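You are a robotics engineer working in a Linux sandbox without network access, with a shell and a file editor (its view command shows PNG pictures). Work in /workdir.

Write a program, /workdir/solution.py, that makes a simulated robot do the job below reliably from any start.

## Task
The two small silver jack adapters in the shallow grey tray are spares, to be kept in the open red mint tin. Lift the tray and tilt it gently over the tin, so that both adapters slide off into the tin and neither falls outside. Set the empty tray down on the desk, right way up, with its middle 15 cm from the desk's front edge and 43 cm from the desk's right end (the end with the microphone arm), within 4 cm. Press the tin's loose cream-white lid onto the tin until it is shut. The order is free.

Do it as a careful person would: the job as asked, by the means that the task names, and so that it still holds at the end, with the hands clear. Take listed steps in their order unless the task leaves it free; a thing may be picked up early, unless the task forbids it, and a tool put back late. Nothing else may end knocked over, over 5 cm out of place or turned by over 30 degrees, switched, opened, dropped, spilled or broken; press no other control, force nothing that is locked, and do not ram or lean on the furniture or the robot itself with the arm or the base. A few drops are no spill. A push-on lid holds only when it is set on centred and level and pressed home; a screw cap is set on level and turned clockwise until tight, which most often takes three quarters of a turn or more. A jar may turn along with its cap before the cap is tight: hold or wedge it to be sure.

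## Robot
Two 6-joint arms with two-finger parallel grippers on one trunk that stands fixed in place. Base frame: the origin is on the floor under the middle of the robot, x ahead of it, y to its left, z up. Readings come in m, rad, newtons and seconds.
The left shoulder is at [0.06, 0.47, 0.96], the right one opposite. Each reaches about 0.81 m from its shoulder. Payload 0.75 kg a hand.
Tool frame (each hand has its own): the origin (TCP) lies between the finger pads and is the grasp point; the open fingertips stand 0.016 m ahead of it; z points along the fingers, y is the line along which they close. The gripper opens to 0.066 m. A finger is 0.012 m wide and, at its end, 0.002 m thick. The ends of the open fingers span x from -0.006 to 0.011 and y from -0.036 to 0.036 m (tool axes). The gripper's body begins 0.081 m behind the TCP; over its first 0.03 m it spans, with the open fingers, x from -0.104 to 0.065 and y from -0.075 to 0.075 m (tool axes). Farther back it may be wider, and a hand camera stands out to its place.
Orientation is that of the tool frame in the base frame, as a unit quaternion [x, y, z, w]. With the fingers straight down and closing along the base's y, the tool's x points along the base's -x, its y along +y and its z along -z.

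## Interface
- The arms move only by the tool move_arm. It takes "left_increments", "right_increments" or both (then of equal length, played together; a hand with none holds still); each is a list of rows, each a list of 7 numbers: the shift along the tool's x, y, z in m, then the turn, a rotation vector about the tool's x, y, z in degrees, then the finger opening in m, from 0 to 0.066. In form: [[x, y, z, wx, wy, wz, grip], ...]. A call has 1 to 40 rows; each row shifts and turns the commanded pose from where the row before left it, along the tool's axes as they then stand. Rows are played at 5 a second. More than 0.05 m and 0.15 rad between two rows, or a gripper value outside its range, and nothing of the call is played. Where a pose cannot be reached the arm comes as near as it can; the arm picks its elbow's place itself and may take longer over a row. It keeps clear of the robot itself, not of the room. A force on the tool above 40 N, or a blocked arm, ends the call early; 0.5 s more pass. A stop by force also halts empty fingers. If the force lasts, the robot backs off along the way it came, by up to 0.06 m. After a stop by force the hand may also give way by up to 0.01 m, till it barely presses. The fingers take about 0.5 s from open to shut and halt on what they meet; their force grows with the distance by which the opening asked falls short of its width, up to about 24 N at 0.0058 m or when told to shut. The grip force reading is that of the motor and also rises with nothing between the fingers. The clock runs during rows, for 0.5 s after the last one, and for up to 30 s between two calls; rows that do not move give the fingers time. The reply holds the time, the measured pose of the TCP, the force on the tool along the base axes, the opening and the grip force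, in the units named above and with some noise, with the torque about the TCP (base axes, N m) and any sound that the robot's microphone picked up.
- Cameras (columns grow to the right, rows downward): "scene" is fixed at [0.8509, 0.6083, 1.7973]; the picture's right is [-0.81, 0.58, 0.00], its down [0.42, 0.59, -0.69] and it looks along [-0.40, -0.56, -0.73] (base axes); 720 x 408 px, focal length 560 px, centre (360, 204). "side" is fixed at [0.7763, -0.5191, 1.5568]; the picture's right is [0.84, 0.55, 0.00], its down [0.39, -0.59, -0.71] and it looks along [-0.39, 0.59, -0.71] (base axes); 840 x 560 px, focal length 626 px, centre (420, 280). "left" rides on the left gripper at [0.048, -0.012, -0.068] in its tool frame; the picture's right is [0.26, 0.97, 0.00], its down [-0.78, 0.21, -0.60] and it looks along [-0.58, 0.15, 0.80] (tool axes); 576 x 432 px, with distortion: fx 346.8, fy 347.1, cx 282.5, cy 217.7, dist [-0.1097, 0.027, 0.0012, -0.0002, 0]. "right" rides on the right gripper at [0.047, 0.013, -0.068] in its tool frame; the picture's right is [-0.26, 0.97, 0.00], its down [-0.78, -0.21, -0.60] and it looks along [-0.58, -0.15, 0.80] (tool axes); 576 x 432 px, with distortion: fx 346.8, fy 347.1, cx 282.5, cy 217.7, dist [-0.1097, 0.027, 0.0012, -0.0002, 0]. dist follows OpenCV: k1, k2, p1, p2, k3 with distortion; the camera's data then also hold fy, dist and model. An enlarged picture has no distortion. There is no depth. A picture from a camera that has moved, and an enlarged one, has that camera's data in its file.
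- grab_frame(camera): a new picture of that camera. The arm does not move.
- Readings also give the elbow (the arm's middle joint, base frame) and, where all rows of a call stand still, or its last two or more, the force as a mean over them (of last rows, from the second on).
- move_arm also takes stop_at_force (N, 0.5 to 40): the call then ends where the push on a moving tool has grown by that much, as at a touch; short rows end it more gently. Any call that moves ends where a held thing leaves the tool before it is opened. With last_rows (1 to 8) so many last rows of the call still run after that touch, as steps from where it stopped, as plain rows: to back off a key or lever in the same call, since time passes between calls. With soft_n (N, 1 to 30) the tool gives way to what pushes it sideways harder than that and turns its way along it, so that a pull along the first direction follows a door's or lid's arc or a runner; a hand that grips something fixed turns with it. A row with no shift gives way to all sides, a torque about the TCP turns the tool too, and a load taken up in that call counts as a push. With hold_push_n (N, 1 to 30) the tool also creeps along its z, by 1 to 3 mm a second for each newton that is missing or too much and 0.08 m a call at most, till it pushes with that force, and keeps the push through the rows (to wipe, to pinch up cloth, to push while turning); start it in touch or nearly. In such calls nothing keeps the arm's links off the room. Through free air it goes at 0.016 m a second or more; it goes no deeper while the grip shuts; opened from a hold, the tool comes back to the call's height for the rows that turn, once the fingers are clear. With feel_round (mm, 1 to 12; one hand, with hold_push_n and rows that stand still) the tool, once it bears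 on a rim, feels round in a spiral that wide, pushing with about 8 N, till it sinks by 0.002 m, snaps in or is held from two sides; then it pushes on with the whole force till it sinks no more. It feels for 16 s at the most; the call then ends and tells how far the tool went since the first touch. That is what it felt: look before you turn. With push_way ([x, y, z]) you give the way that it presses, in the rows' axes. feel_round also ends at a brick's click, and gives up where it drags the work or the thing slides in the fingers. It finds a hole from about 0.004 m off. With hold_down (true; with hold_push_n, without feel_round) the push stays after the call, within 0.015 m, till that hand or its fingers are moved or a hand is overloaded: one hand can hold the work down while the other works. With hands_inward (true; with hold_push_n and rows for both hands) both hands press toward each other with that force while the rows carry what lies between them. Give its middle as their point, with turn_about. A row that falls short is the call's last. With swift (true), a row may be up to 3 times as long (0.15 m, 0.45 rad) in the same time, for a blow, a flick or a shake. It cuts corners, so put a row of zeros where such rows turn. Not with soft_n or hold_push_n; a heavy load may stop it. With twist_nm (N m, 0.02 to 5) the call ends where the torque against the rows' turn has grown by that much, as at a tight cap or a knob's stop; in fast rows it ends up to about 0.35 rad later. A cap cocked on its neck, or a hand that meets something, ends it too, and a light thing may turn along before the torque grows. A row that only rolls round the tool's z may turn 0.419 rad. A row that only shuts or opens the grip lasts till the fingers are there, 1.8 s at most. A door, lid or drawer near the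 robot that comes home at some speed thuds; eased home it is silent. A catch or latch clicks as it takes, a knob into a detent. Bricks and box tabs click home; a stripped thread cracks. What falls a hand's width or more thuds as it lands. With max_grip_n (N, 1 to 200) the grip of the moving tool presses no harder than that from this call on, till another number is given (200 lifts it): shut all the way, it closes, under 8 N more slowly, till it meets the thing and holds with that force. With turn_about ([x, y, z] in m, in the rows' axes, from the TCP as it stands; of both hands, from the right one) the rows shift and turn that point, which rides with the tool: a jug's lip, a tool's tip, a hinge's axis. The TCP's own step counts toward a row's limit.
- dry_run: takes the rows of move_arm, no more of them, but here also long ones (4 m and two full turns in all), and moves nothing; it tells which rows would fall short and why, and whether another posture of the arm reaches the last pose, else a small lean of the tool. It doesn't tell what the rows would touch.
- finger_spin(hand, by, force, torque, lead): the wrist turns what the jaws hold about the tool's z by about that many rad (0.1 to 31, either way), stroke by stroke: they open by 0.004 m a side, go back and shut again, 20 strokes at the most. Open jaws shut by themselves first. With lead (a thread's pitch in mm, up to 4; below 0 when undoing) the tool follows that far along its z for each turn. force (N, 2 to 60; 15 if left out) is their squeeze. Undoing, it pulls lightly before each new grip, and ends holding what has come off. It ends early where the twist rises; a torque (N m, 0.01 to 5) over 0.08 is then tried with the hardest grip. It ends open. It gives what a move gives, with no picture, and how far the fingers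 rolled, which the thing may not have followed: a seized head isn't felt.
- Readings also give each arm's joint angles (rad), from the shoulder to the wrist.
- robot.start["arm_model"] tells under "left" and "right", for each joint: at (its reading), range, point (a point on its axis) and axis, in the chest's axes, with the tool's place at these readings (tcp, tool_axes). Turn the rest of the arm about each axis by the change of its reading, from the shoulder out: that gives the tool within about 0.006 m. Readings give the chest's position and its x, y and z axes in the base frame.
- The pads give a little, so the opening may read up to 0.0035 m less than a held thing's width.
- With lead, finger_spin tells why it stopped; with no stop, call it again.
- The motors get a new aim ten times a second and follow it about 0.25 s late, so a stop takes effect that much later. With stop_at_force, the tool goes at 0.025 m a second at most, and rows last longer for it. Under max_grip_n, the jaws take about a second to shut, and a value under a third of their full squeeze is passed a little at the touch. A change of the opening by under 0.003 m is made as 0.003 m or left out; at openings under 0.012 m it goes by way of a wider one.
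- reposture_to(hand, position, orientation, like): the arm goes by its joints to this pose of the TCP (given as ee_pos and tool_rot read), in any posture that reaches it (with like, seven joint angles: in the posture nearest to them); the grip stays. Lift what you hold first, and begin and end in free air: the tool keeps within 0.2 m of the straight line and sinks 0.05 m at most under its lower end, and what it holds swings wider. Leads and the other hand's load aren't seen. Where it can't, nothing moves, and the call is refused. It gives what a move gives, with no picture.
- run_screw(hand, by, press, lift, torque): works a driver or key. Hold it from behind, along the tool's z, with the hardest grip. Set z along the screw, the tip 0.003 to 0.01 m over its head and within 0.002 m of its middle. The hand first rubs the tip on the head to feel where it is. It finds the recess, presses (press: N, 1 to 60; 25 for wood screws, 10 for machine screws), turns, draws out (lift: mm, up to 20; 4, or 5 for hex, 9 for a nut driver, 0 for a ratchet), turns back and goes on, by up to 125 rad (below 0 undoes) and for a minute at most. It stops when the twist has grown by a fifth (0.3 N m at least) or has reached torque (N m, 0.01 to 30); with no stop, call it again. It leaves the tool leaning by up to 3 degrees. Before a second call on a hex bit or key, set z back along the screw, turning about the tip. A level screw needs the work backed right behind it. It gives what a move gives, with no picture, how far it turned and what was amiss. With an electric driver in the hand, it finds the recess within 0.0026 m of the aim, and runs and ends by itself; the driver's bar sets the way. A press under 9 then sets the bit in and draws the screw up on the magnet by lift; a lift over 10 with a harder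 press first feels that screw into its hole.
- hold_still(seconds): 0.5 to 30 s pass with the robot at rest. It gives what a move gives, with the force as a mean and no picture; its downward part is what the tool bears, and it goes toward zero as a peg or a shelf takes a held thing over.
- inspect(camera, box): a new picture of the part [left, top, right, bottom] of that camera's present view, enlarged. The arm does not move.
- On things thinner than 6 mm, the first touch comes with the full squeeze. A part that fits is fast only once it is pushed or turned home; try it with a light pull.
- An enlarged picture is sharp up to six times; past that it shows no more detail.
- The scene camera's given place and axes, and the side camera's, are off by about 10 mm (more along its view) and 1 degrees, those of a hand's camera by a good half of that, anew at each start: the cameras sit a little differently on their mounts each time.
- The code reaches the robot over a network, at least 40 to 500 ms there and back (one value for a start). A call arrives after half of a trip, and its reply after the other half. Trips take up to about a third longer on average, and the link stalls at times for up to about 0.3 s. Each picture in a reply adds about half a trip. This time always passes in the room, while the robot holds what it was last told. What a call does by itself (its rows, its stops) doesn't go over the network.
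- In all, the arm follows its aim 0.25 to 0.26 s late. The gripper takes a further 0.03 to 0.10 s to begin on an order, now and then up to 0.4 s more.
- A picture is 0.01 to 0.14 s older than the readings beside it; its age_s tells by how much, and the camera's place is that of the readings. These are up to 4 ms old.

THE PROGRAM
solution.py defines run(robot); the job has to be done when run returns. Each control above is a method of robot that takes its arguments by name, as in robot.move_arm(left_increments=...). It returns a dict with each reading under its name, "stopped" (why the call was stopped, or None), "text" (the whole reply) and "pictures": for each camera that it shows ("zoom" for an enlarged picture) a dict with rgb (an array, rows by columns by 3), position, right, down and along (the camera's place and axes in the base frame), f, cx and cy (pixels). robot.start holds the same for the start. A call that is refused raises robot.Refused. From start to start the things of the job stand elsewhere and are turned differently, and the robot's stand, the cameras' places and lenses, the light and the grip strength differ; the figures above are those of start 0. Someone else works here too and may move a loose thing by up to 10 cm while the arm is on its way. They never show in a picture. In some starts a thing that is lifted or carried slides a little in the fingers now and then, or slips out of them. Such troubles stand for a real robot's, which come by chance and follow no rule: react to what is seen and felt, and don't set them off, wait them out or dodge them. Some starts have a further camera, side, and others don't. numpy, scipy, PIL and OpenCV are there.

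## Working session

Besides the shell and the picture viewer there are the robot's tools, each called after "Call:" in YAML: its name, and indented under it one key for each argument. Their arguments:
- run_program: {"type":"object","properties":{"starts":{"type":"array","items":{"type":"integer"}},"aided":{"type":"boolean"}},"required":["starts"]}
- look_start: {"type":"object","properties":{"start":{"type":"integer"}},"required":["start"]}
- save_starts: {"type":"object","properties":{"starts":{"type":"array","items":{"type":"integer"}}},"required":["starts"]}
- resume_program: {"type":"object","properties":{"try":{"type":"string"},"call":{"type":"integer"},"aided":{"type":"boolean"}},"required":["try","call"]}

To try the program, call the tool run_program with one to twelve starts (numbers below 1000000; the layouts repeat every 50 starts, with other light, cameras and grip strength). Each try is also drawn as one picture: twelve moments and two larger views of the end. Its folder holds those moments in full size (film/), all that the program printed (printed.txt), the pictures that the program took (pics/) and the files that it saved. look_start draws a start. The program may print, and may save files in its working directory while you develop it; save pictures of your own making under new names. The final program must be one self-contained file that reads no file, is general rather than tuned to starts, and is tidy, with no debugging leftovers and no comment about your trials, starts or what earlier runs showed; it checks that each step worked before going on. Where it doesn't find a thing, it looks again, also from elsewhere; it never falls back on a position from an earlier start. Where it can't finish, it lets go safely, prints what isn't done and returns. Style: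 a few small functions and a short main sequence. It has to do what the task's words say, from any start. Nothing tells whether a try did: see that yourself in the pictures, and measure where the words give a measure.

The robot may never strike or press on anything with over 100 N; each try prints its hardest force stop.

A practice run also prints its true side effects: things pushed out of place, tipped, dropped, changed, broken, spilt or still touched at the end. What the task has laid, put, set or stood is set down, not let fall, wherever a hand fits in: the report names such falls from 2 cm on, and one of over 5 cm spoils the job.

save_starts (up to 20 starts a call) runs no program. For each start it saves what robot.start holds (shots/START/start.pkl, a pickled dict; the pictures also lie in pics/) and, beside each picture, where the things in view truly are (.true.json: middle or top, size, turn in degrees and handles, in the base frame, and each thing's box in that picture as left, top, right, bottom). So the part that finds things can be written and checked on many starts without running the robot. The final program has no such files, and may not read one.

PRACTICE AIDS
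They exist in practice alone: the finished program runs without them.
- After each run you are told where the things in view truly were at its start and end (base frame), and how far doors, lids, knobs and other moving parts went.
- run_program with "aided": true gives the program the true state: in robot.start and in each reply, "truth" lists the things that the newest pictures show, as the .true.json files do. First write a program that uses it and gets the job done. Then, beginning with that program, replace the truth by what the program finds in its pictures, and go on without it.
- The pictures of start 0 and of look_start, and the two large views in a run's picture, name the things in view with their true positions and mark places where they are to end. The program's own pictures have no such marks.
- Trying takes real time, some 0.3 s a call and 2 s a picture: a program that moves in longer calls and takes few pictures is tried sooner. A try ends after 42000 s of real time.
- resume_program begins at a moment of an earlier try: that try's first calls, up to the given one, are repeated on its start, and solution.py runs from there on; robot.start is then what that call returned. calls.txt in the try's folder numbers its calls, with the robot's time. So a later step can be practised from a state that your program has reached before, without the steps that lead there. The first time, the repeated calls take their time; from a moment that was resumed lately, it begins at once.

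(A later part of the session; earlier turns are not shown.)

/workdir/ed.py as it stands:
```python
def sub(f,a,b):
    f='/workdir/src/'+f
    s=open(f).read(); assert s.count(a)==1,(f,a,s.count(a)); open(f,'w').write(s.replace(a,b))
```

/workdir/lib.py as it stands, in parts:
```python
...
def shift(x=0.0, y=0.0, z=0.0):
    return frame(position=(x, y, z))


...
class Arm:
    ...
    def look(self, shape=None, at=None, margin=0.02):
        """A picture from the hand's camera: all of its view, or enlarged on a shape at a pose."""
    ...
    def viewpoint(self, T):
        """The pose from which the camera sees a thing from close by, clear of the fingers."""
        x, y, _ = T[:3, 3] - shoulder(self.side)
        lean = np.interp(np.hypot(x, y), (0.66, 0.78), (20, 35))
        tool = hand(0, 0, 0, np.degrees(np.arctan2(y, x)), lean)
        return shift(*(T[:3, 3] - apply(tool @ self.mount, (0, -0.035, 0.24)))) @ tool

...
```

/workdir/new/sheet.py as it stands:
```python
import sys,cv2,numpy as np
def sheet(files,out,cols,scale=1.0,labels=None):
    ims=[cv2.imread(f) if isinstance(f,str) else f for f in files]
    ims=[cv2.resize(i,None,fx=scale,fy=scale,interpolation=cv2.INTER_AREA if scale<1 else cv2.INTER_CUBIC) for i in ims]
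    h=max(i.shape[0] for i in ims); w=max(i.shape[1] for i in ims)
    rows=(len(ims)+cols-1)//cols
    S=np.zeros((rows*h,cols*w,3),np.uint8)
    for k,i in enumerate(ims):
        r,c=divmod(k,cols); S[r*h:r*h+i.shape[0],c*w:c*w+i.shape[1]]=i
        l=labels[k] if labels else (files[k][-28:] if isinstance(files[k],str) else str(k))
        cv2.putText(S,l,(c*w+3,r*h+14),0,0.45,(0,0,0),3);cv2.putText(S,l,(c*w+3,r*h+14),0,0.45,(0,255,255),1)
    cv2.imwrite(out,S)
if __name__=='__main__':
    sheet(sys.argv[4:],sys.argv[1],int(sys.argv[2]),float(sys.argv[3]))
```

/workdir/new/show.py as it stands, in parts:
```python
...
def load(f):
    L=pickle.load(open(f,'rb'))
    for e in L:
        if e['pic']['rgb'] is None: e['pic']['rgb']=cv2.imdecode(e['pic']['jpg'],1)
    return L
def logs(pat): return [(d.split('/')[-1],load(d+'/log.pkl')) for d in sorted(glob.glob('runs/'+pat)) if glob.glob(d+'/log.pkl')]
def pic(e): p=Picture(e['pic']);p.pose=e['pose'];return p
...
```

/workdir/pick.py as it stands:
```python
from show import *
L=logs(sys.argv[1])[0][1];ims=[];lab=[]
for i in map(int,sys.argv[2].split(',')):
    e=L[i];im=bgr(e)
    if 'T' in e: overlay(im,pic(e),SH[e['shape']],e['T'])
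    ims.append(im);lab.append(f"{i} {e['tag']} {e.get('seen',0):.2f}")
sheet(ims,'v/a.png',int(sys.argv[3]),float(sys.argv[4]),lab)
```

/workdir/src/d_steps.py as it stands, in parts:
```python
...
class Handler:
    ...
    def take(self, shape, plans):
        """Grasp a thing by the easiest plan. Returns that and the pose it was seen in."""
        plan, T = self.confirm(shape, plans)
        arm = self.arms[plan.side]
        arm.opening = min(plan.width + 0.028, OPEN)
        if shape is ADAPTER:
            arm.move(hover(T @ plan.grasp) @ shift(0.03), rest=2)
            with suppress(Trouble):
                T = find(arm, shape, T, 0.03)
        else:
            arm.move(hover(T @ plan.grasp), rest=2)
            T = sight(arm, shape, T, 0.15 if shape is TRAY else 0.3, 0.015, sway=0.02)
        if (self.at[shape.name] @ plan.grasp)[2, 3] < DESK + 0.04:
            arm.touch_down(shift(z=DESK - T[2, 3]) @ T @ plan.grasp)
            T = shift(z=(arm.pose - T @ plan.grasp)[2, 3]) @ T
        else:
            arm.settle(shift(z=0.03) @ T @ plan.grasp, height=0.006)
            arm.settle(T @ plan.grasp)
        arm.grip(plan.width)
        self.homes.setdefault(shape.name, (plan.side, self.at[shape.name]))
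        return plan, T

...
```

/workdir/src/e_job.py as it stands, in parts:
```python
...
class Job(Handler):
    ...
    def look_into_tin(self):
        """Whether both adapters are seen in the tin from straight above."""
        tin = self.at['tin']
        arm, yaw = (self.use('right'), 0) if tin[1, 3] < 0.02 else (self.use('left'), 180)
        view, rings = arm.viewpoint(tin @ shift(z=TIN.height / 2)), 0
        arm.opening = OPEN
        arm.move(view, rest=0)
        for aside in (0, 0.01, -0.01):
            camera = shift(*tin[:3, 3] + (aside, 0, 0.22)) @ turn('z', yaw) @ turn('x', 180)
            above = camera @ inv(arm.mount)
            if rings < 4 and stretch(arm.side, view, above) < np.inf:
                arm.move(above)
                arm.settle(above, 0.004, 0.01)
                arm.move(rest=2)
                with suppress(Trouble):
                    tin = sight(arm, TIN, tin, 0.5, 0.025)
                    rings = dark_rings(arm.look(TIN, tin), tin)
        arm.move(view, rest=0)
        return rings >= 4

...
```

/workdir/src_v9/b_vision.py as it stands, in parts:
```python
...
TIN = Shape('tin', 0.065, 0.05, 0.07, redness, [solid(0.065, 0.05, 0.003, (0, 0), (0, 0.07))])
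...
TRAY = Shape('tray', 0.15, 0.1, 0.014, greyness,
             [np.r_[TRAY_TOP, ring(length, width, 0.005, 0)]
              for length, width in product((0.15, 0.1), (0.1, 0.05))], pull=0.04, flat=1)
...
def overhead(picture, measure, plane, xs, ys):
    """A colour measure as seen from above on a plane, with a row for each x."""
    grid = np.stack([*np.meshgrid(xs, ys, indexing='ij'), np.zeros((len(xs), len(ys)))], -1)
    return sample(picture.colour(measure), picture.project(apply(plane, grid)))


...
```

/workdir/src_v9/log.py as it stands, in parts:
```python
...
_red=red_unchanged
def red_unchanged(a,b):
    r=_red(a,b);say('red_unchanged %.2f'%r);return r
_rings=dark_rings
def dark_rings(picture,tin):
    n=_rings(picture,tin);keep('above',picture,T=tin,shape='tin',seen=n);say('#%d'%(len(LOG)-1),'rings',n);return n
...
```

```bash
cd /workdir; cat > e1.py <<'EOF'
from ed import sub
s=open('src/b_vision.py').read()
old=s[s.index('def dark_rings'):s.index('def red_unchanged')]
sub('b_vision.py', old, '''def holds_two(picture, tin):
    """Whether there are more narrow dark marks on the tin's floor than one adapter can cover."""
    xs, ys = np.linspace(-0.029, 0.029, 59), np.linspace(-0.021, 0.021, 43)
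    image = overhead(picture, lambda r, g, b: -np.log(b + 25), tin @ shift(z=0.005), xs, ys)
    disc = cv2.getStructuringElement(cv2.MORPH_ELLIPSE, (11, 11))
    marks = cv2.morphologyEx(np.pad(np.nan_to_num(image), 11), cv2.MORPH_TOPHAT, disc) > 0.4
    bars = (np.int32(cv2.boxPoints(((30.5, 30.5), (12, 52), angle))) for angle in range(0, 180, 5))
    return all(marks.sum() - cv2.filter2D(1.0 * marks, -1, cover).max() > 25
               for cover in (cv2.fillConvexPoly(np.zeros((61, 61)), bar, 1) for bar in bars))


''')
sub('e_job.py', "        view, rings = arm.viewpoint(tin @ shift(z=TIN.height / 2)), 0\n", "        view, both = arm.viewpoint(tin @ shift(z=TIN.height / 2)), False\n")
sub('e_job.py', "if rings < 4 and stretch", "if not both and stretch")
sub('e_job.py', "rings = dark_rings(arm.look(TIN, tin), tin)", "both = holds_two(arm.look(TIN, tin), tin)")
sub('e_job.py', "return rings >= 4", "return both")
sub('d_steps.py', "0.15 if shape is TRAY else 0.3, 0.015", "0.15 if shape is TRAY else 0.22, 0.015")
sub('log.py', "_rings=dark_rings\ndef dark_rings(", "_rings=holds_two\ndef holds_two(")
EOF
python3 e1.py; ./mk.sh; python3 lint.py; python3 - <<'EOF'
from show import *
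from collections import Counter
D=pickle.load(open('above.pkl','rb'))
print(Counter((int(n),holds_two(pic(e),e['T'])) for _,_,n,e in D),[r for r,_,n,e in D if n==2 and not holds_two(pic(e),e['T'])])
EOF
for r in $(grep -l "held thing left" runs/0[345]*/printed.txt | cut -d/ -f2); do echo "$r: $(awk '/took/{t=$3" "$6} /STOP.*held/{printf "slip[%s] ",t} /took adapter/{printf "GATHER "} /marks/{m=$4} /POUR 65/{printf "| marks %s ad %s %s ",m,$13,$14}' runs/$r/trace.txt)"; done | cut -c1-230
```

```text
undefined set() unused {'run'}
Counter({(2, True): 103, (2, False): 5, (1, False): 4}) ['044_start19', '046_start11', '046_start11', '048_start32', '049_start66']
032_start18: 
034_start20: | marks -0.00574999999999995 ad '18,-10,116']  
035_start18: | marks 2,-19 ad '8,-19,116']  
035_start20: 
039_start8: slip[tray 25] 
043_start8: GATHER | marks 28,33 ad '7,-20,96']  | marks 28,33 ad '1,-20,108']  slip[tray 25] | marks -6,-20 ad '-4,-14,113']  | marks -6,-20 ad '-11,-17,107']  
044_start19: | marks 13,-5 ad '17,-21,125']  | marks 13,-5 ad '9,-21,115']  slip[lid 30] 
045_start21: slip[tray 25] | marks 24,4 ad '1,-31,107']  | marks 24,4 ad '0,-22,113']  
045_start24: slip[tray 20] | marks 21,-0 ad '9,-21,119']  
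047_start18: slip[tray 20] | marks -4,-21 ad '10,-18,125']  | marks -4,-21 ad '1,-20,111']  
047_start20: slip[tray 20] | marks 16,-6 ad '-2,-17,119']  
047_start8: slip[tray 20] | marks 12,-9 ad '7,-20,120']  | marks 12,-9 ad '0,-22,119']  
048_start59: slip[tray 20] | marks 20,1 ad '4,-23,110']  | marks 20,1 ad '-4,-21,105']  | marks 20,1 ad '-1,-24,109']  
049_start66: slip[tray 25] | marks 11,16 ad '14,-31,95']  | marks 11,16 ad '3,-25,113']  
050_start71: slip[tin 50] | marks 14,-7 ad '6,-28,108']  | marks 14,-7 ad '7,-23,114']  
050_start76: slip[tray 20] slip[tray 25] | marks 16,-4 ad '1,-9,142']  | marks 16,-4 ad '-5,-20,108']  
057_start104: slip[tray 25] slip[tray 20] | marks 2,4 ad '10,-12,115']  
057_start87: slip[tray 20] | marks -1,-22 ad '7,-12,127']  | marks -1,-22 ad '2,-21,114']  
057_start89: | marks 16,-7 ad '17,-29,112']  | marks 16,-7 ad '0,-23,115']  slip[lid 30] 
```

```bash
cd /workdir; grep -B7 -A12 "grip TROUBLE" runs/057_start86/trace.txt | cut -c1-130;  tail -8 runs/057_start86/trace.txt | cut -c1-130; grep "set_fingers<grip" runs/057_start86/moves.txt | cut -c1-170;  head -20 runs/057_start100/trace.txt | cut -c1-120; python3 pick.py 057_start100 2,5,8,11,14,18,22,26,30 3 0.75
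```

```text
285 touch left 1,-1,1 7
289 SOUND heard: snap
292 press None
293 ==== STEP shut_tin True [('tin', '424,4,800', -97), ('lid', '424,4,870', -97)]
296 #63 examine lid 0.96 430,2,869/-2,-0,85 G 1,-2,-1 E 6,-2,-1/2
300 #64 examine lid 0.97 430,14,871/-4,1,86 G -1,-2,1 E 5,10,1/3
302 #65 take lid 0.72 419,16,860/-4,2,85 G -10,2,-11 E -5,12,-10/2
305 grip TROUBLE the right hand has missed its grasp
305 take TROUBLE the right hand has missed its grasp
311 #66 examine lid 0.90 391,13,867/-2,-1,70 G 4,-1,-3 E 7,-4,-3/1
315 #67 examine lid 0.95 386,26,874/-4,-0,71 G -2,-2,4 E 2,9,4/2
317 #68 take lid 0.69 381,31,865/-4,0,71 G -6,5,-9 E -4,14,-5/2
320 grip right 0.0519
320 took lid right lean 50 to 569,82,870/0,0,48
332 touch right -0,1,4 7
339 #69 examine lid 0.96 584,64,866/-2,-1,49 G 6,-2,-4 E 9,-2,-4/2
339 ==== STEP return_tin True [('tin', '575,66,800', -132), ('lid', '575,66,870', -133)]
311 #66 examine lid 0.90 391,13,867/-2,-1,70 G 4,-1,-3 E 7,-4,-3/1
315 #67 examine lid 0.95 386,26,874/-4,-0,71 G -2,-2,4 E 2,9,4/2
317 #68 take lid 0.69 381,31,865/-4,0,71 G -6,5,-9 E -4,14,-5/2
320 grip right 0.0519
320 took lid right lean 50 to 569,82,870/0,0,48
332 touch right -0,1,4 7
339 #69 examine lid 0.96 584,64,866/-2,-1,49 G 6,-2,-4 E 9,-2,-4/2
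339 ==== STEP return_tin True [('tin', '575,66,800', -132), ('lid', '575,66,870', -133)]
53 r set_fingers<grip<g pose 503.9,-144.1,824.8 cmd-pose -2,-4,-9 F [2, 2, 9] q [42, 38, 0, 83, -22, 43, 52] lag [-0.1, 0.9, 0.2, -0.5, 0.2, 0.3] w 0.0023
78 l set_fingers<grip<g pose 534.7,49.9,863.0 cmd-pose 2,1,-4 F [-15, 10, 2] q [36, 41, 0, 75, 34, 30, -51] lag [0.1, 0.6, -0.5, 0.5, 0.0, -0.7] w 0.0019
116 r set_fingers<grip<g pose 463.0,-267.7,814.8 cmd-pose -2,-4,-9 F [-4, -2, 10] q [20, 40, 0, 80, 16, 76, 40] lag [0.0, 0.9, 0.1, -1.1, -0.2, 0.7] w 0.0023
237 l set_fingers<grip<g pose 499.2,218.0,816.0 cmd-pose -0,2,-7 F [-12, 5, 6] q [23, 36, 0, 88, 24, 50, -81] lag [-0.1, 0.7, -0.1, 0.9, -0.2, -0.5] w 0.0519
305 r set_fingers<grip<g pose 416.1,-10.8,871.4 cmd-pose -3,-1,-10 F [1, 0, 4] q [43, 33, 0, 93, 67, 31, -98] lag [0.3, 0.7, 0.4, -0.5, -0.6, 0.3] w 0.0
320 r set_fingers<grip<g pose 369.7,3.7,873.9 cmd-pose -2,-2,-9 F [1, 0, 5] q [53, 27, 0, 104, 91, 12, -106] lag [0.2, 0.7, 0.0, -3.5, -0.5, 3.4] w 0.0519
2 #0 cal 1.00 -2,6,5
4 #1 cal 0.93 6,5,13
7 #2 search tray 0.79 482,-176,777/3,-1,90 G 13,-2,-23 E -18,4,-23/-0
12 #3 view_desk tray 0.36 498,-148,809/-0,-2,91 G -8,-12,9 E -2,31,9/1
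13 #4 view_desk tray 0.24 387,-275,791/5,-3,92 G -5,-16,-9 E -112,-96,-9/2
14 #5 view_desk tray 0.20 364,-120,800/-2,-4,-1 G 5,-8,0 E -137,60,0/89
15 #6 view_desk tray 0.37 494,-152,813/-1,-2,91 G 12,24,13 E -6,28,13/1
15 view_desk TROUBLE the tray is not seen standing near its place
19 #7 view_desk tray 0.49 513,-154,815/-2,-2,91 G -17,-17,15 E 13,26,15/1
20 #8 view_desk tray 0.24 404,-256,790/4,-3,93 G 1,4,-10 E -95,-76,-10/3
21 #9 view_desk tray 0.16 376,-129,801/-1,-2,0 G 2,-8,1 E -125,51,1/-90
22 #10 view_desk tray 0.49 513,-153,815/-2,-2,91 G 31,22,15 E 12,27,15/1
22 view_desk TROUBLE the tray is not seen standing near its place
26 #11 view_desk tray 0.16 475,-133,773/5,-6,121 G 2,16,-27 E -25,47,-27/31
27 #12 view_desk tray 0.19 409,-283,800/1,0,1 G -10,4,-0 E -91,-103,-0/-89
28 #13 view_desk tray 0.22 363,-121,801/-2,-3,-1 G 4,-12,1 E -137,59,1/89
29 #14 view_desk tray 0.29 494,-152,813/-1,-2,91 G 12,24,13 E -6,28,13/1
29 view_desk TROUBLE the tray is not seen standing near its place
33 #15 view_desk tray 0.59 521,-164,817/-2,-1,91 G -20,-19,17 E 21,16,17/1
34 #16 view_desk tray 0.24 414,-287,791/3,-3,93 G 1,-12,-9 E -86,-107,-9/3
```

View /workdir/v/a.png

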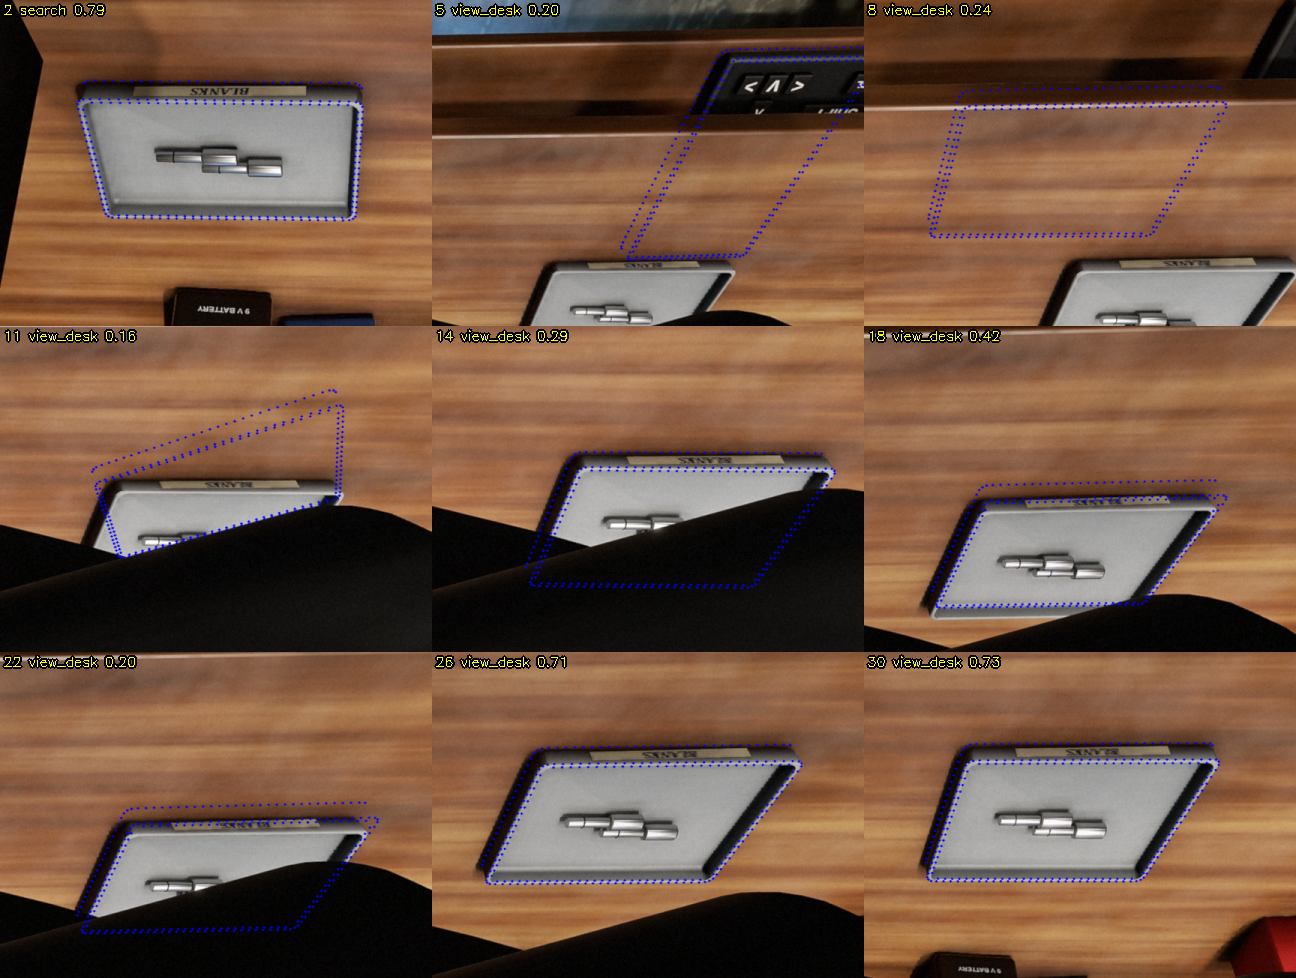

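```bash
cd /workdir; awk '$1>=297 && $1<=321' runs/057_start86/moves.txt | cut -c1-175; python3 - <<'EOF'
from show import *
L=logs('057_start86')[0][1]
for i in (64,65,66,67,68):
    print(i,[(t['name'][-3:],t['centre'],t['yaw'],t['tilt']) for t in L[i]['last'] if 'mint' in t['name']])
EOF
python3 pick.py 057_start86 64,65,66,68 4 0.6; ls runs/057_start86/film; sed -n 300,310p runs/057_start86/calls.txt
```

```text
297 l park<use<confirm pose 239.7,298.4,1017.7 cmd-pose 0,2,2 F [8, -10, 2] q [44, -27, 0, 125, -1, 72, 5] lag [0.4, -0.1, -0.4, -0.1, 0.8, 0.6] w 0.0659
298 r examine<confirm<take pose 339.3,-81.8,1004.7 cmd-pose 1,3,-4 F [-8, -13, -6] q [55, 10, 0, 90, -1, 59, 3] lag [0.2, 1.1, -0.9, -0.2, 0.6, -0.0] w 0.0659
301 r take<g<carry pose 422.7,-29.6,934.0 cmd-pose 2,-0,-5 F [-13, -10, 1] q [40, 25, 0, 93, 60, 36, -90] lag [-0.1, 0.8, -0.6, -0.8, 0.3, 0.6] w 0.0659
303 r nudge<settle<take pose 416.5,-13.1,901.7 cmd-pose 1,3,-5 F [-10, -10, 3] q [42, 30, 0, 92, 62, 34, -91] lag [0.4, 0.7, -0.7, -1.3, -0.7, 1.3] w 0.0659
304 r nudge<settle<take pose 419.5,-5.3,893.3 cmd-pose -6,-7,-32 F [5, 3, 16] q [43, 32, 0, 92, 69, 31, -97] lag [0.4, 2.2, 1.2, -1.9, -1.1, -0.7] w 0.0659
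305 r set_fingers<grip<g pose 416.1,-10.8,871.4 cmd-pose -3,-1,-10 F [1, 0, 4] q [43, 33, 0, 93, 67, 31, -98] lag [0.3, 0.7, 0.4, -0.5, -0.6, 0.3] w 0.0
306 r set_fingers<let_go<clear pose 415.8,-10.7,870.7 cmd-pose -3,-2,-9 F [2, 0, 5] q [43, 33, 0, 93, 68, 31, -98] lag [0.3, 0.6, 0.4, -0.7, -0.6, 0.7] w 0.025
307 r nudge<let_go<clear pose 411.8,-26.2,920.0 cmd-pose 1,-1,12 F [12, 12, -4] q [42, 26, 0, 94, 60, 34, -90] lag [-0.1, -1.4, 0.1, -0.7, -0.1, 0.7] w 0.025
308 r park<clear<attempt pose 221.2,-280.5,970.1 cmd-pose -1,1,-0 F [8, 9, 2] q [52, -28, 0, 136, -3, 57, 13] lag [0.8, 0.2, -0.2, -0.7, 0.5, 1.1] w 0.0657
309 l examine<tin_at_home<return_tin pose 349.0,93.6,995.7 cmd-pose -0,-3,-3 F [-9, 12, -3] q [53, 10, 0, 92, -1, 58, 3] lag [-0.2, 0.7, -0.5, -0.0, -0.1, 0.2] w 0.0659
312 l park<use<confirm pose 241.3,297.6,1017.7 cmd-pose -1,2,2 F [9, -10, 1] q [44, -27, 0, 125, -1, 72, 4] lag [0.1, -0.5, -0.1, 0.1, 0.8, -0.2] w 0.0659
313 r examine<confirm<take pose 305.2,-77.6,1004.6 cmd-pose 1,5,-4 F [-6, -11, -6] q [58, 7, 0, 94, -1, 58, 3] lag [0.3, 1.4, -1.3, -0.4, 0.7, 0.3] w 0.0657
316 r take<g<carry pose 368.9,-12.7,942.1 cmd-pose 1,-3,-11 F [1, 1, 4] q [51, 18, 0, 105, 61, 15, -76] lag [-0.1, 0.9, 0.2, -2.2, -0.4, 1.9] w 0.0657
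318 r nudge<settle<take pose 370.2,2.4,903.0 cmd-pose 1,2,-4 F [-6, -11, 4] q [53, 24, 0, 103, 70, 12, -84] lag [0.2, 0.8, -0.7, -2.9, -0.3, 2.9] w 0.0657
319 r nudge<settle<take pose 369.6,3.8,874.6 cmd-pose -1,-2,-9 F [2, 1, 4] q [53, 27, 0, 104, 92, 12, -107] lag [0.1, 0.8, -0.0, -3.8, -0.4, 3.7] w 0.0657
320 r set_fingers<grip<g pose 369.7,3.7,873.9 cmd-pose -2,-2,-9 F [1, 0, 5] q [53, 27, 0, 104, 91, 12, -106] lag [0.2, 0.7, 0.0, -3.5, -0.5, 3.4] w 0.0519
321 r nudge<settle<lift pose 366.8,2.0,898.2 cmd-pose 3,4,18 F [2, 1, -8] q [53, 24, 0, 103, 69, 12, -84] lag [0.0, -1.4, -0.7, -0.9, -0.0, 0.7] w 0.0519
64 [('tin', [0.424, 0.004, 0.835], -97.0, 0), ('lid', [0.424, 0.004, 0.876], -97.0, 0)]
65 [('tin', [0.424, 0.004, 0.835], -97.0, 0), ('lid', [0.424, 0.004, 0.876], -97.0, 0)]
66 [('tin', [0.384, 0.017, 0.835], -111.0, 0), ('lid', [0.384, 0.017, 0.876], -111.0, 0)]
67 [('tin', [0.384, 0.017, 0.835], -111.0, 0), ('lid', [0.384, 0.017, 0.876], -111.0, 0)]
68 [('tin', [0.384, 0.017, 0.835], -111.0, 0), ('lid', [0.384, 0.017, 0.876], -111.0, 0)]
00_0s.png
01_28s.png
02_57s.png
03_80s.png
04_102s.png
05_133s.png
06_166s.png
07_208s.png
08_258s.png
09_321s.png
10_401s.png
11_473s.png
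300 405.2 s inspect
301 408.4 s move_arm
302 408.6 s inspect
303 410.3 s move_arm
304 411.9 s move_arm
305 413.8 s move_arm
306 415.5 s move_arm
307 417.8 s move_arm
308 421.6 s move_arm
309 424.7 s move_arm
310 424.9 s grab_frame
```

View /workdir/v/a.png

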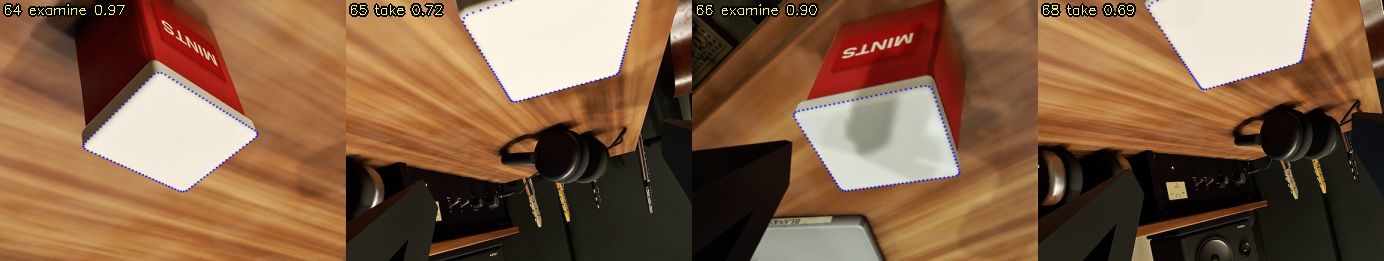

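```bash
cd /workdir; ls; wc -l src/*.py; cat mk.sh; cat src/c_arm.py
```

```text
above.pkl
brief.sh
cal.pkl
cals.pkl
core.py
desks.pkl
dev.py
e1.py
ed.py
exp1.py
exp2.py
exp3.py
exp4.py
kin.py
kin0.py
lay.py
lib.py
libdev.py
lint.py
marks.pkl
mk.sh
moves.txt
new
pick.py
pics
pours.py
poursim.py
runs
scan.py
sheet.py
shots
show.py
showlog.py
solution.py
src
src_v1
src_v2
src_v3
src_v4
src_v5
src_v6
src_v7
src_v8
src_v9
start0
t1.py
t10.py
t100.py
t101.py
t102.py
t103.py
t104.py
t105.py
t106.py
t107.py
t108.py
t109.py
t11.py
t110.py
t111.py
t112.py
t12.py
t13.py
t14.py
t15.py
t16.py
t17.py
t18.py
t19.py
t2.py
t20.py
t21.py
t22.py
t23.py
t24.py
t25.py
t26.py
t27.py
t28.py
t29.py
t3.py
t30.py
t31.py
t32.py
t33.py
t34.py
t35.py
t36.py
t37.py
t38.py
t38b.py
t39.py
t4.py
t40.py
t41.py
t42.py
t43.py
t44.py
t45.py
t46.py
t47.py
t48.py
t49.py
t5.py
t50.py
t51.py
t52.py
t53.py
t54.py
t55.py
t56.py
t57.py
t58.py
t59.py
t6.py
t60.py
t61.py
t62.py
t63.py
t64.py
t65.py
t66.py
t67.py
t68.py
t69.py
t7.py
t70.py
t72.py
t73.py
t74.py
t75.py
t76.py
t77.py
t78.py
t79.py
t8.py
t80.py
t81.py
t82.py
t83.py
t84.py
t85.py
t86.py
t87.py
t88.py
t89.py
t9.py
t90.py
t91.py
t92.py
t93.py
t94.py
t95.py
t96.py
t97.py
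t98.py
t99.py
tab.py
trace.txt
v
vis.py
wide.py
   109 src/a_geometry.py
   350 src/b_vision.py
   274 src/c_arm.py
   161 src/d_steps.py
    33 src/dev.py
   402 src/e_job.py
    14 src/exp10.py
    12 src/exp11.py
    38 src/exp12.py
    14 src/exp13.py
     8 src/exp14.py
    14 src/exp15.py
    10 src/exp16.py
   107 src/exp17.py
    10 src/exp18.py
   112 src/exp19.py
    13 src/exp5.py
    10 src/exp6.py
    27 src/exp7.py
    28 src/exp8.py
    16 src/exp9.py
    90 src/log.py
   101 src/tmp13.py
  1953 total
#!/bin/bash
cd /workdir; cat src/[a-z]_*.py > lib.py
if [ -n "$1" ]; then cat lib.py src/dev.py src/$1.py > solution.py; else cp lib.py solution.py; fi
cat lib.py src/dev.py > libdev.py
python3 -c "import solution"
# ---------------------------------------------------------------- moving an arm

OPEN = 0.066
LIFT = shift(z=0.025)  # things are carried low, so that a slip does no harm
SIGN = {'left': -1, 'right': 1}
STRAIGHT = 49  # the elbow's angle below which the arm is hard to steer
# How far at least each joint's command leads it while its angle falls, and while it rises.
FRICTION = np.array([[-0.05, -1.7, -0.3, 0, -0.1, 0], [0.1, 0.5, 0.3, 0, 0.1, 0]])


def shoulder(side):
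    return np.array([0.06, -0.47 * SIGN[side], 0.96])


def tool_pose(side, q):
    """The tool pose of six joint angles."""
    return (shift(*shoulder(side)) @ turn('z', q[0]) @ turn('y', q[1]) @ shift(0.0596, 0, 0.3)
            @ turn('y', q[2]) @ shift(z=0.3) @ turn('z', q[3]) @ turn('y', q[4])
            @ turn('z', q[5]) @ shift(z=0.2))


def joint_angles(side, T):
    """The joint angles of a tool pose, with the elbow up and the wrist bent down."""
    wrist = apply(T, (0, 0, -0.2)) - shoulder(side)
    upper, offset = np.hypot(0.0596, 0.3), np.arctan2(0.0596, 0.3)
    bend = np.arccos(np.clip((wrist @ wrist - upper ** 2 - 0.09) / (0.6 * upper), -1, 1))
    lift = (np.arctan2(norm(wrist[:2]), wrist[2]) - offset
            - np.arctan2(0.3 * np.sin(bend), upper + 0.3 * np.cos(bend)))
    arm = np.degrees([np.arctan2(wrist[1], wrist[0]), lift, bend + offset])
    M = (turn('z', arm[0]) @ turn('y', arm[1] + arm[2])).T @ T
    return np.r_[arm, np.degrees([np.arctan2(M[1, 2], M[0, 2]), np.arccos(np.clip(M[2, 2], -1, 1)),
                                  np.arctan2(M[2, 1], -M[2, 0])])]


def forearm(side, T):
    """Points along the forearm and the wrist at a tool pose."""
    q = joint_angles(side, T)
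    elbow = apply(turn('z', q[0]) @ turn('y', q[1]), (0.0596, 0, 0.3)) + shoulder(side)
    wrist, palm = apply(T, [(0, 0, -0.2), (0, 0, -0.1)])
    return np.r_[np.linspace(elbow, wrist, 12), np.linspace(wrist, palm, 4)]


def stretch(side, *poses):
    """A cost for a straight elbow on a way through the poses; inf if they are out of range."""
    way = [poses[0]] + [T for A, B in zip(poses, poses[1:]) for T in between(A, B, 0.04)]
    q = np.array([joint_angles(side, T) for T in way])
    inside = (q > [-160, -95, 37, -160, 14, -160]) & (q < [160, 66, 170, 160, 120, 160])
    if inside.all() and np.all(np.abs(np.diff(q, axis=0)) < 60):
        return max(62 - q[:, 2].min(), 0) + 3 * max(STRAIGHT - q[:, 2].min(), 0)
    return np.inf


class Ear:
    """Follows the lid by its sounds: it snaps home and pops loose."""

    def __init__(self):
        self.shut = False

    def listen(self, reading):
        for sound in re.findall('snap|pop', reading['text'].partition('heard:')[2]):
            self.shut = sound == 'snap'


class Arm:
    """One arm with its gripper and its camera."""

    def __init__(self, robot, side, ear):
        self.robot, self.side, self.ear, self.reading = robot, side, ear, robot.start
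        self.command, self.opening = self.pose, OPEN
        self.trail = []  # the poses through which the held thing has been carried
        self.low = False  # whether the fingers are down among the things
        self.lens = Picture(robot.start['pictures'][side])
        self.mount = self.given_mount = inv(self.pose) @ self.lens.pose

    @property
    def pose(self):
        return frame(Rotation.from_quat(self.reading[self.side + '_tool_rot']).as_matrix(),
                     self.reading[self.side + '_ee_pos'])

    @property
    def width(self):
        return self.reading[self.side + '_width']

    @property
    def push(self):
        """The upward force on the tool."""
        return self.reading[self.side + '_contact_force'][2]

    @property
    def joints(self):
        return joint_angles(self.side, self.pose)

    @property
    def lag(self):
        """How far each joint trails its command; the shoulder's lag grows as the tool rests."""
        return joint_angles(self.side, self.command) - self.joints

    @property
    def holding(self):
        return bool(self.trail) and self.width > 0.001

    def play(self, way, rest):
        """Command the poses of a way, then rest for some rows. Returns why it stopped early."""
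        rows, shut = [], self.ear.shut
        for T in way:
            step, self.command = inv(self.command) @ T, T
            rows.append([*step[:3, 3], *np.degrees(rotation_vector(step)), self.opening])
        rows = np.array(rows + [[0] * 6 + [self.opening]] * rest).tolist()
        for k in range(0, len(rows), 40):
            self.reading = self.robot.move_arm(**{self.side + '_increments': rows[k:k + 40]})
            self.ear.listen(self.reading)
            if self.reading['stopped']:
                self.command = self.pose
                return self.reading['stopped']
            if 'out of reach' in self.reading['text']:
                self.anchor()
                break
        return 'made the lid pop loose' if shut and not self.ear.shut else None

    def anchor(self):
        """Command the present pose anew, since the robot has cut a move short."""
        self.command, side = self.pose, self.side
        with suppress(self.robot.Refused):
            self.reading = self.robot.reposture_to(
                hand=side, position=self.reading[side + '_ee_pos'],
                orientation=self.reading[side + '_tool_rot'],
                like=self.reading[side + '_joint angles'])

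    def move(self, goal=None, speed=0.12, rest=1):
        """Move in a straight line. With a straight elbow, friction alone can read as a blow."""
        for _ in range(3):
            stop = self.play([] if goal is None else between(self.command, goal, speed / 5), rest)
            if not stop:
                return
            if 'force' not in stop or self.joints[2] > STRAIGHT:
                break
        raise Trouble(f'the {self.side} arm has {stop}')

    def nudge(self, goal, speed=0.06):
        """Move to a goal nearby, commanding beyond it what the joints lose to sag and friction."""
        aim, lag = joint_angles(self.side, goal), self.lag
        lag = np.where(aim < self.joints - 0.12, np.minimum(lag, FRICTION[0]), lag)
        lag = np.where(aim > self.joints + 0.12, np.maximum(lag, FRICTION[1]), lag)
        self.move(tool_pose(self.side, aim + lag), speed=speed, rest=0)

    def follow(self, *poses):
        """Carry what the hand holds through the poses, and remember them for the way back."""
        for pose in poses:
            self.nudge(pose, speed=0.08)
            self.trail.append(pose)

    def settle(self, goal, within=0.0015, height=0.003):
        """Nudge the tool until it is read at the goal, or bears on something above it."""
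        for _ in range(6):
            rise = (goal - self.pose)[2, 3]
            if (apart(goal, self.pose) < within and abs(rise) < height
                    and norm(rotation_vector(inv(self.pose) @ goal)) < 0.01 + 7 * within):
                break
            if rise < 0 and self.lag[1] > 2:
                break
            self.nudge(goal)

    def sink(self, line, step):
        """Nudge the tool a step down the vertical through a pose. Returns how far it went."""
        height = self.pose[2, 3]
        self.nudge(shift(z=height - step - line[2, 3]) @ line)
        return height - self.pose[2, 3]

    def touch_down(self, goal, within=0.0015):
        """Come down on a goal whose height is roughly known, until the tool rests lightly."""
        self.low, sunk = True, []
        self.settle(shift(z=0.017) @ goal, within, height=0.005)
        while self.pose[2, 3] > goal[2, 3] - 0.03 and len(sunk) < 20:
            sunk.append(self.sink(goal, 0.004))
            early = max((self.pose - goal)[2, 3] - 0.006, 0)  # friction stalls it too
            stalled = len(sunk) > 1 and sum(sunk[-2:]) < 0.003 and self.lag[1] > 1.15 + 60 * early
            if stalled or self.push > 22:
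                eased = self.joints + self.lag * 0.8 / max(self.lag[1], 0.8)
                return self.move(tool_pose(self.side, eased), rest=0)
        raise Trouble(f'the {self.side} hand feels nothing to rest on')

    def press(self):
        """Push straight down on what the tool rests on; less hard once that has snapped home."""
        command, pose = self.command, self.pose
        with suppress(Trouble):  # a stop by force is a full press too
            for _ in range(10):
                if self.push < (20 if self.ear.shut else 32):
                    self.sink(pose, 0.008)
            self.move(rest=2)
            self.move(command, speed=0.06, rest=0)

    def set_fingers(self, opening):
        self.opening = opening
        self.move(rest=4)

    def grip(self, width):
        """Shut the fingers on a thing of a known width."""
        self.low = True
        self.set_fingers(0)
        if self.width > width + 0.002:  # a finger sticks on what it rests on
            self.nudge(shift(z=0.002) @ self.pose)
            self.move(rest=4)
        if not 0.88 * width - 0.001 < self.width < 1.08 * width + 0.003:
            raise Trouble(f'the {self.side} hand has missed its grasp')
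        self.trail = [self.pose]

    def lift(self, height=0.025):
        self.settle(shift(z=height) @ self.pose, within=0.005, height=0.005)
        self.move()

    def put(self, goal, within=0.004):
        """Set down what the hand holds and withdraw. Returns the pose in which it let go."""
        self.touch_down(goal, within)
        rest, self.trail = self.pose, []
        self.set_fingers(min(self.width + 0.025, OPEN))
        self.settle(shift(z=0.03) @ rest, within=0.004, height=0.008)
        self.move(hover(rest))
        self.low = False
        return rest

    def let_go(self):
        """Take what the hand holds back the way it came and set it down; lift an empty hand."""
        if self.holding:
            for pose in [self.pose, *self.trail[::-1]]:
                self.nudge(LIFT @ pose, speed=0.08)
            self.put(self.trail[0])
        elif self.low and self.pose[2, 3] < 0.95:
            self.set_fingers(min(self.width + 0.025, OPEN))
            self.nudge(hover(self.pose))
        self.trail, self.low = [], False

    def look(self, shape=None, at=None, margin=0.02):
        """A picture from the hand's camera: all of its view, or enlarged on a shape at a pose."""
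        if shape is None:
            data = self.robot.grab_frame(camera=self.side)['pictures'][self.side]
        else:
            self.lens.pose = self.pose @ self.mount
            pixels, size = self.lens.project(apply(at, shape.hulls[0])), self.lens.rgb.shape[1::-1]
            half = (np.ptp(pixels, axis=0) / 2 + margin * self.lens.scale(at)) / size
            half = np.multiply(size, np.clip(half.max(), 0.09, 0.5))
            middle = np.clip((pixels.min(0) + pixels.max(0)) / 2, half, size - half)
            box = [int(x) for x in (*(middle - half), *(middle + half))]
            data = self.robot.inspect(camera=self.side, box=box)['pictures']['zoom']
        picture = Picture(data)
        picture.pose = picture.pose @ inv(self.given_mount) @ self.mount
        return picture

    def calibrate(self, poses):
        """Find how the camera truly sits on the hand, from the open fingers in its picture."""
        self.opening = OPEN
        for pose in poses:
            self.move(pose, rest=2)
            picture = self.look()
            tool, seen = fit_fingers(picture, self.pose, self.width)
            if seen > 0.7:
                self.mount = inv(tool) @ picture.pose
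                return
        raise Trouble(f'the {self.side} camera does not make out its fingers')

    def viewpoint(self, T):
        """The pose from which the camera sees a thing from close by, clear of the fingers."""
        x, y, _ = T[:3, 3] - shoulder(self.side)
        lean = np.interp(np.hypot(x, y), (0.66, 0.78), (20, 35))
        tool = hand(0, 0, 0, np.degrees(np.arctan2(y, x)), lean)
        return shift(*(T[:3, 3] - apply(tool @ self.mount, (0, -0.035, 0.24)))) @ tool

    def aimed(self, eye, target):
        """The pose that puts the camera at eye, with the target in the middle of its picture."""
        x, y, z = np.subtract(target, eye)
        camera = (shift(*eye) @ turn('z', np.degrees(np.arctan2(y, x)))
                  @ turn('y', np.degrees(np.arctan2(np.hypot(x, y), z))) @ turn('z', 90))
        return camera @ inv(self.mount)
```

```bash
cd /workdir; cat src/d_steps.py
```

```text
# ---------------------------------------------------------------- handling things

DESK = 0.8  # the height of its top, roughly; each grasp and each setting down feels for it
ON_TIN = shift(z=TIN.height)
PARK = {'left': hand(0.24, 0.3, 1.02, -40, 10), 'right': hand(0.22, -0.28, 0.97, 40, 15)}
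HAND_BODY = np.array([*product((-0.04, 0.04), (-0.075, 0.075), (-0.081, -0.11)),
                      *product((-0.104, 0.07), (-0.04, 0.04), (-0.07, -0.13))])
# The microphone hangs here, as seen from the front edge of the desk (Handler.front).
MICROPHONE = np.linspace((0.175, -0.16, 0.378), (0.208, -0.078, 0.455), 5)
# A way to move a thing: the arm, its pose in the thing's frame, the width between its fingers,
# the poses that the thing is to pass, and a cost for ranking.
Plan = namedtuple('Plan', 'side grasp width way cost', defaults=[0])


def sight(arm, shape, guess, least, span=0.02, **options):
    """A thing's pose from an enlarged picture of the place where it should be."""
    T, seen = fit(arm.look(shape, guess, span + 0.01), shape, guess, span, **options)
    if seen < least:
        raise Trouble(f'the {shape.name} is not seen where it should be')
    return T


def find(arm, shape, near, radius, least=0.55):
    """A thing's pose, if it stands upright within a radius of near and in the camera's view."""
    picture = arm.look()
    if shape is ADAPTER:
        return spot_adapter(picture, near, radius)
    turns = range(0, 180, 10) if shape is TIN else (-5, 0, 5)
    for guess in (*spots(picture, shape, near, radius), near):
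        wary = shape is LID and guess is not near  # other things are white too
        with suppress(Trouble):
            T = sight(arm, shape, guess, 0.8 if wary else least, 0.025, turns=turns)
            if tilt(T) < 15 and abs((T - near)[2, 3]) < 0.05:
                return facing(T, near)
    raise Trouble(f'the {shape.name} is not seen standing near its place')


class Handler:
    """Finds, grasps and carries things with the two arms."""

    def __init__(self, robot):
        self.ear = Ear()
        self.arms = {side: Arm(robot, side, self.ear) for side in SIGN}
        self.at = {}  # where each thing was last seen
        self.homes = {}  # which arm first took each thing, and from where
        self.front = None  # a frame on the desk's front edge

    def note(self, shape, T, like):
        """Keep a seen pose, set level at the height of another."""
        self.at[shape.name] = shift(z=(like - T)[2, 3]) @ level(T)

    def park(self, arm):
        """Take an empty hand up and back, beside the desk's things."""
        if not np.allclose(arm.command, PARK[arm.side]):
            arm.opening = OPEN
            if arm.command[2, 3] < 0.92:
                arm.move(arm.viewpoint(shift(*arm.command[:2, 3], DESK + 0.02)), rest=0)
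            arm.move(PARK[arm.side])

    def use(self, side):
        """An arm, once the other one is out of its way."""
        self.park(self.arms['left' if side == 'right' else 'right'])
        return self.arms[side]

    def search(self, arm, shape, radius, *places):
        """Look for a thing round some places, from above the robot and from several sides."""
        arm.opening, sign = OPEN, SIGN[arm.side]
        for aside, near in product((0, -0.1, 0.06), places):
            eye = 0.12, sign * (min(sign * near[1, 3], -0.07) + aside), 1.15
            arm.move(arm.aimed(eye, near[:3, 3]), rest=2)
            with suppress(Trouble):
                return self.note(shape, find(arm, shape, near, radius), near)
        raise Trouble(f'the {shape.name} is not found')

    def examine(self, arm, shape):
        """A thing's pose as an arm sees it from close by; it is searched for if it is gone."""
        arm.opening = OPEN
        for _ in range(3):
            near = self.at[shape.name]
            arm.move(arm.viewpoint(near @ shift(z=shape.height / 2)), rest=2)
            try:
                T = find(arm, shape, near, 0.14)
            except Trouble:
                on_tin = [ON_TIN @ self.at['tin']] if shape is LID else []
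                self.search(arm, shape, 0.25, shift(z=DESK - near[2, 3]) @ near, *on_tin)
                continue
            self.note(shape, T, near)
            if apart(T, near) < 0.05:
                return T
        raise Trouble(f'the {shape.name} is not seen from close by')

    def strain(self, side, *poses):
        """Like stretch, and inf too if the arm would meet the desk, its shelf or its gear."""
        x, y, z = np.vstack([apply(inv(self.front) @ T, HAND_BODY) for T in poses]).T
        floor = np.select([x > 0.378, y > 0.43, x > 0.28], [0.18, 0.1, 0.06], 0.03)
        limb = np.vstack([forearm(side, T) for T in poses])
        gap = cdist(limb, apply(self.front, MICROPHONE)).min()
        if np.any(z < floor) or gap < 0.085:
            return np.inf
        return stretch(side, *poses) + 1000 * (max(x.max() - 0.355, 0) + max(0.1 - gap, 0))

    def choose(self, shape, plans):
        """The easiest of the plans, or None if none can be carried out."""
        T, best, least = self.at[shape.name], None, np.inf
        for plan in sorted(plans, key=lambda plan: plan.cost):
            if plan.cost < least:
                poses = [P @ plan.grasp for P in (T, LIFT @ T, *plan.way)]
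                view = self.arms[plan.side].viewpoint(T)
                cost = plan.cost + 2 * self.strain(plan.side, view, hover(poses[0]), *poses)
                if cost < least:
                    best, least = plan, cost
        return best

    def confirm(self, shape, plans):
        """An arm's easiest plan once it has seen the thing from close by, and the pose it saw."""
        first = self.choose(shape, plans()) or next(iter(plans()))
        for side in dict.fromkeys(plan.side for plan in (first, *plans())):
            T = self.examine(self.use(side), shape)
            plan = self.choose(shape, (plan for plan in plans() if plan.side == side))
            if plan:
                return plan, T
        raise Trouble(f'the {shape.name} is out of reach')

    def take(self, shape, plans):
        """Grasp a thing by the easiest plan. Returns that and the pose it was seen in."""
        plan, T = self.confirm(shape, plans)
        arm = self.arms[plan.side]
        arm.opening = min(plan.width + 0.028, OPEN)
        if shape is ADAPTER:
            arm.move(hover(T @ plan.grasp) @ shift(0.03), rest=2)
            with suppress(Trouble):
                T = find(arm, shape, T, 0.03)
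        else:
            arm.move(hover(T @ plan.grasp), rest=2)
            T = sight(arm, shape, T, 0.15 if shape is TRAY else 0.22, 0.015, sway=0.02)
        if (self.at[shape.name] @ plan.grasp)[2, 3] < DESK + 0.04:
            arm.touch_down(shift(z=DESK - T[2, 3]) @ T @ plan.grasp)
            T = shift(z=(arm.pose - T @ plan.grasp)[2, 3]) @ T
        else:
            arm.settle(shift(z=0.03) @ T @ plan.grasp, height=0.006)
            arm.settle(T @ plan.grasp)
        arm.grip(plan.width)
        self.homes.setdefault(shape.name, (plan.side, self.at[shape.name]))
        return plan, T

    def carry(self, shape, plans, height=0.025):
        """Move a thing low over the desk. If it slips out, it is looked for below the hand."""
        plan, T = self.take(shape, plans)
        arm, start, goal = self.arms[plan.side], self.at[shape.name], plan.way[-1]
        T = shift(*(goal - T)[:2, 3]) @ T @ turn('z', heading(goal) - heading(start))
        try:
            arm.lift(height)
            arm.follow(shift(z=height) @ T @ plan.grasp)
            arm.put(T @ plan.grasp)
        except Trouble:
            if not arm.holding:
                self.note(shape, arm.pose @ inv(plan.grasp), start)
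            raise
        self.at[shape.name] = goal
```

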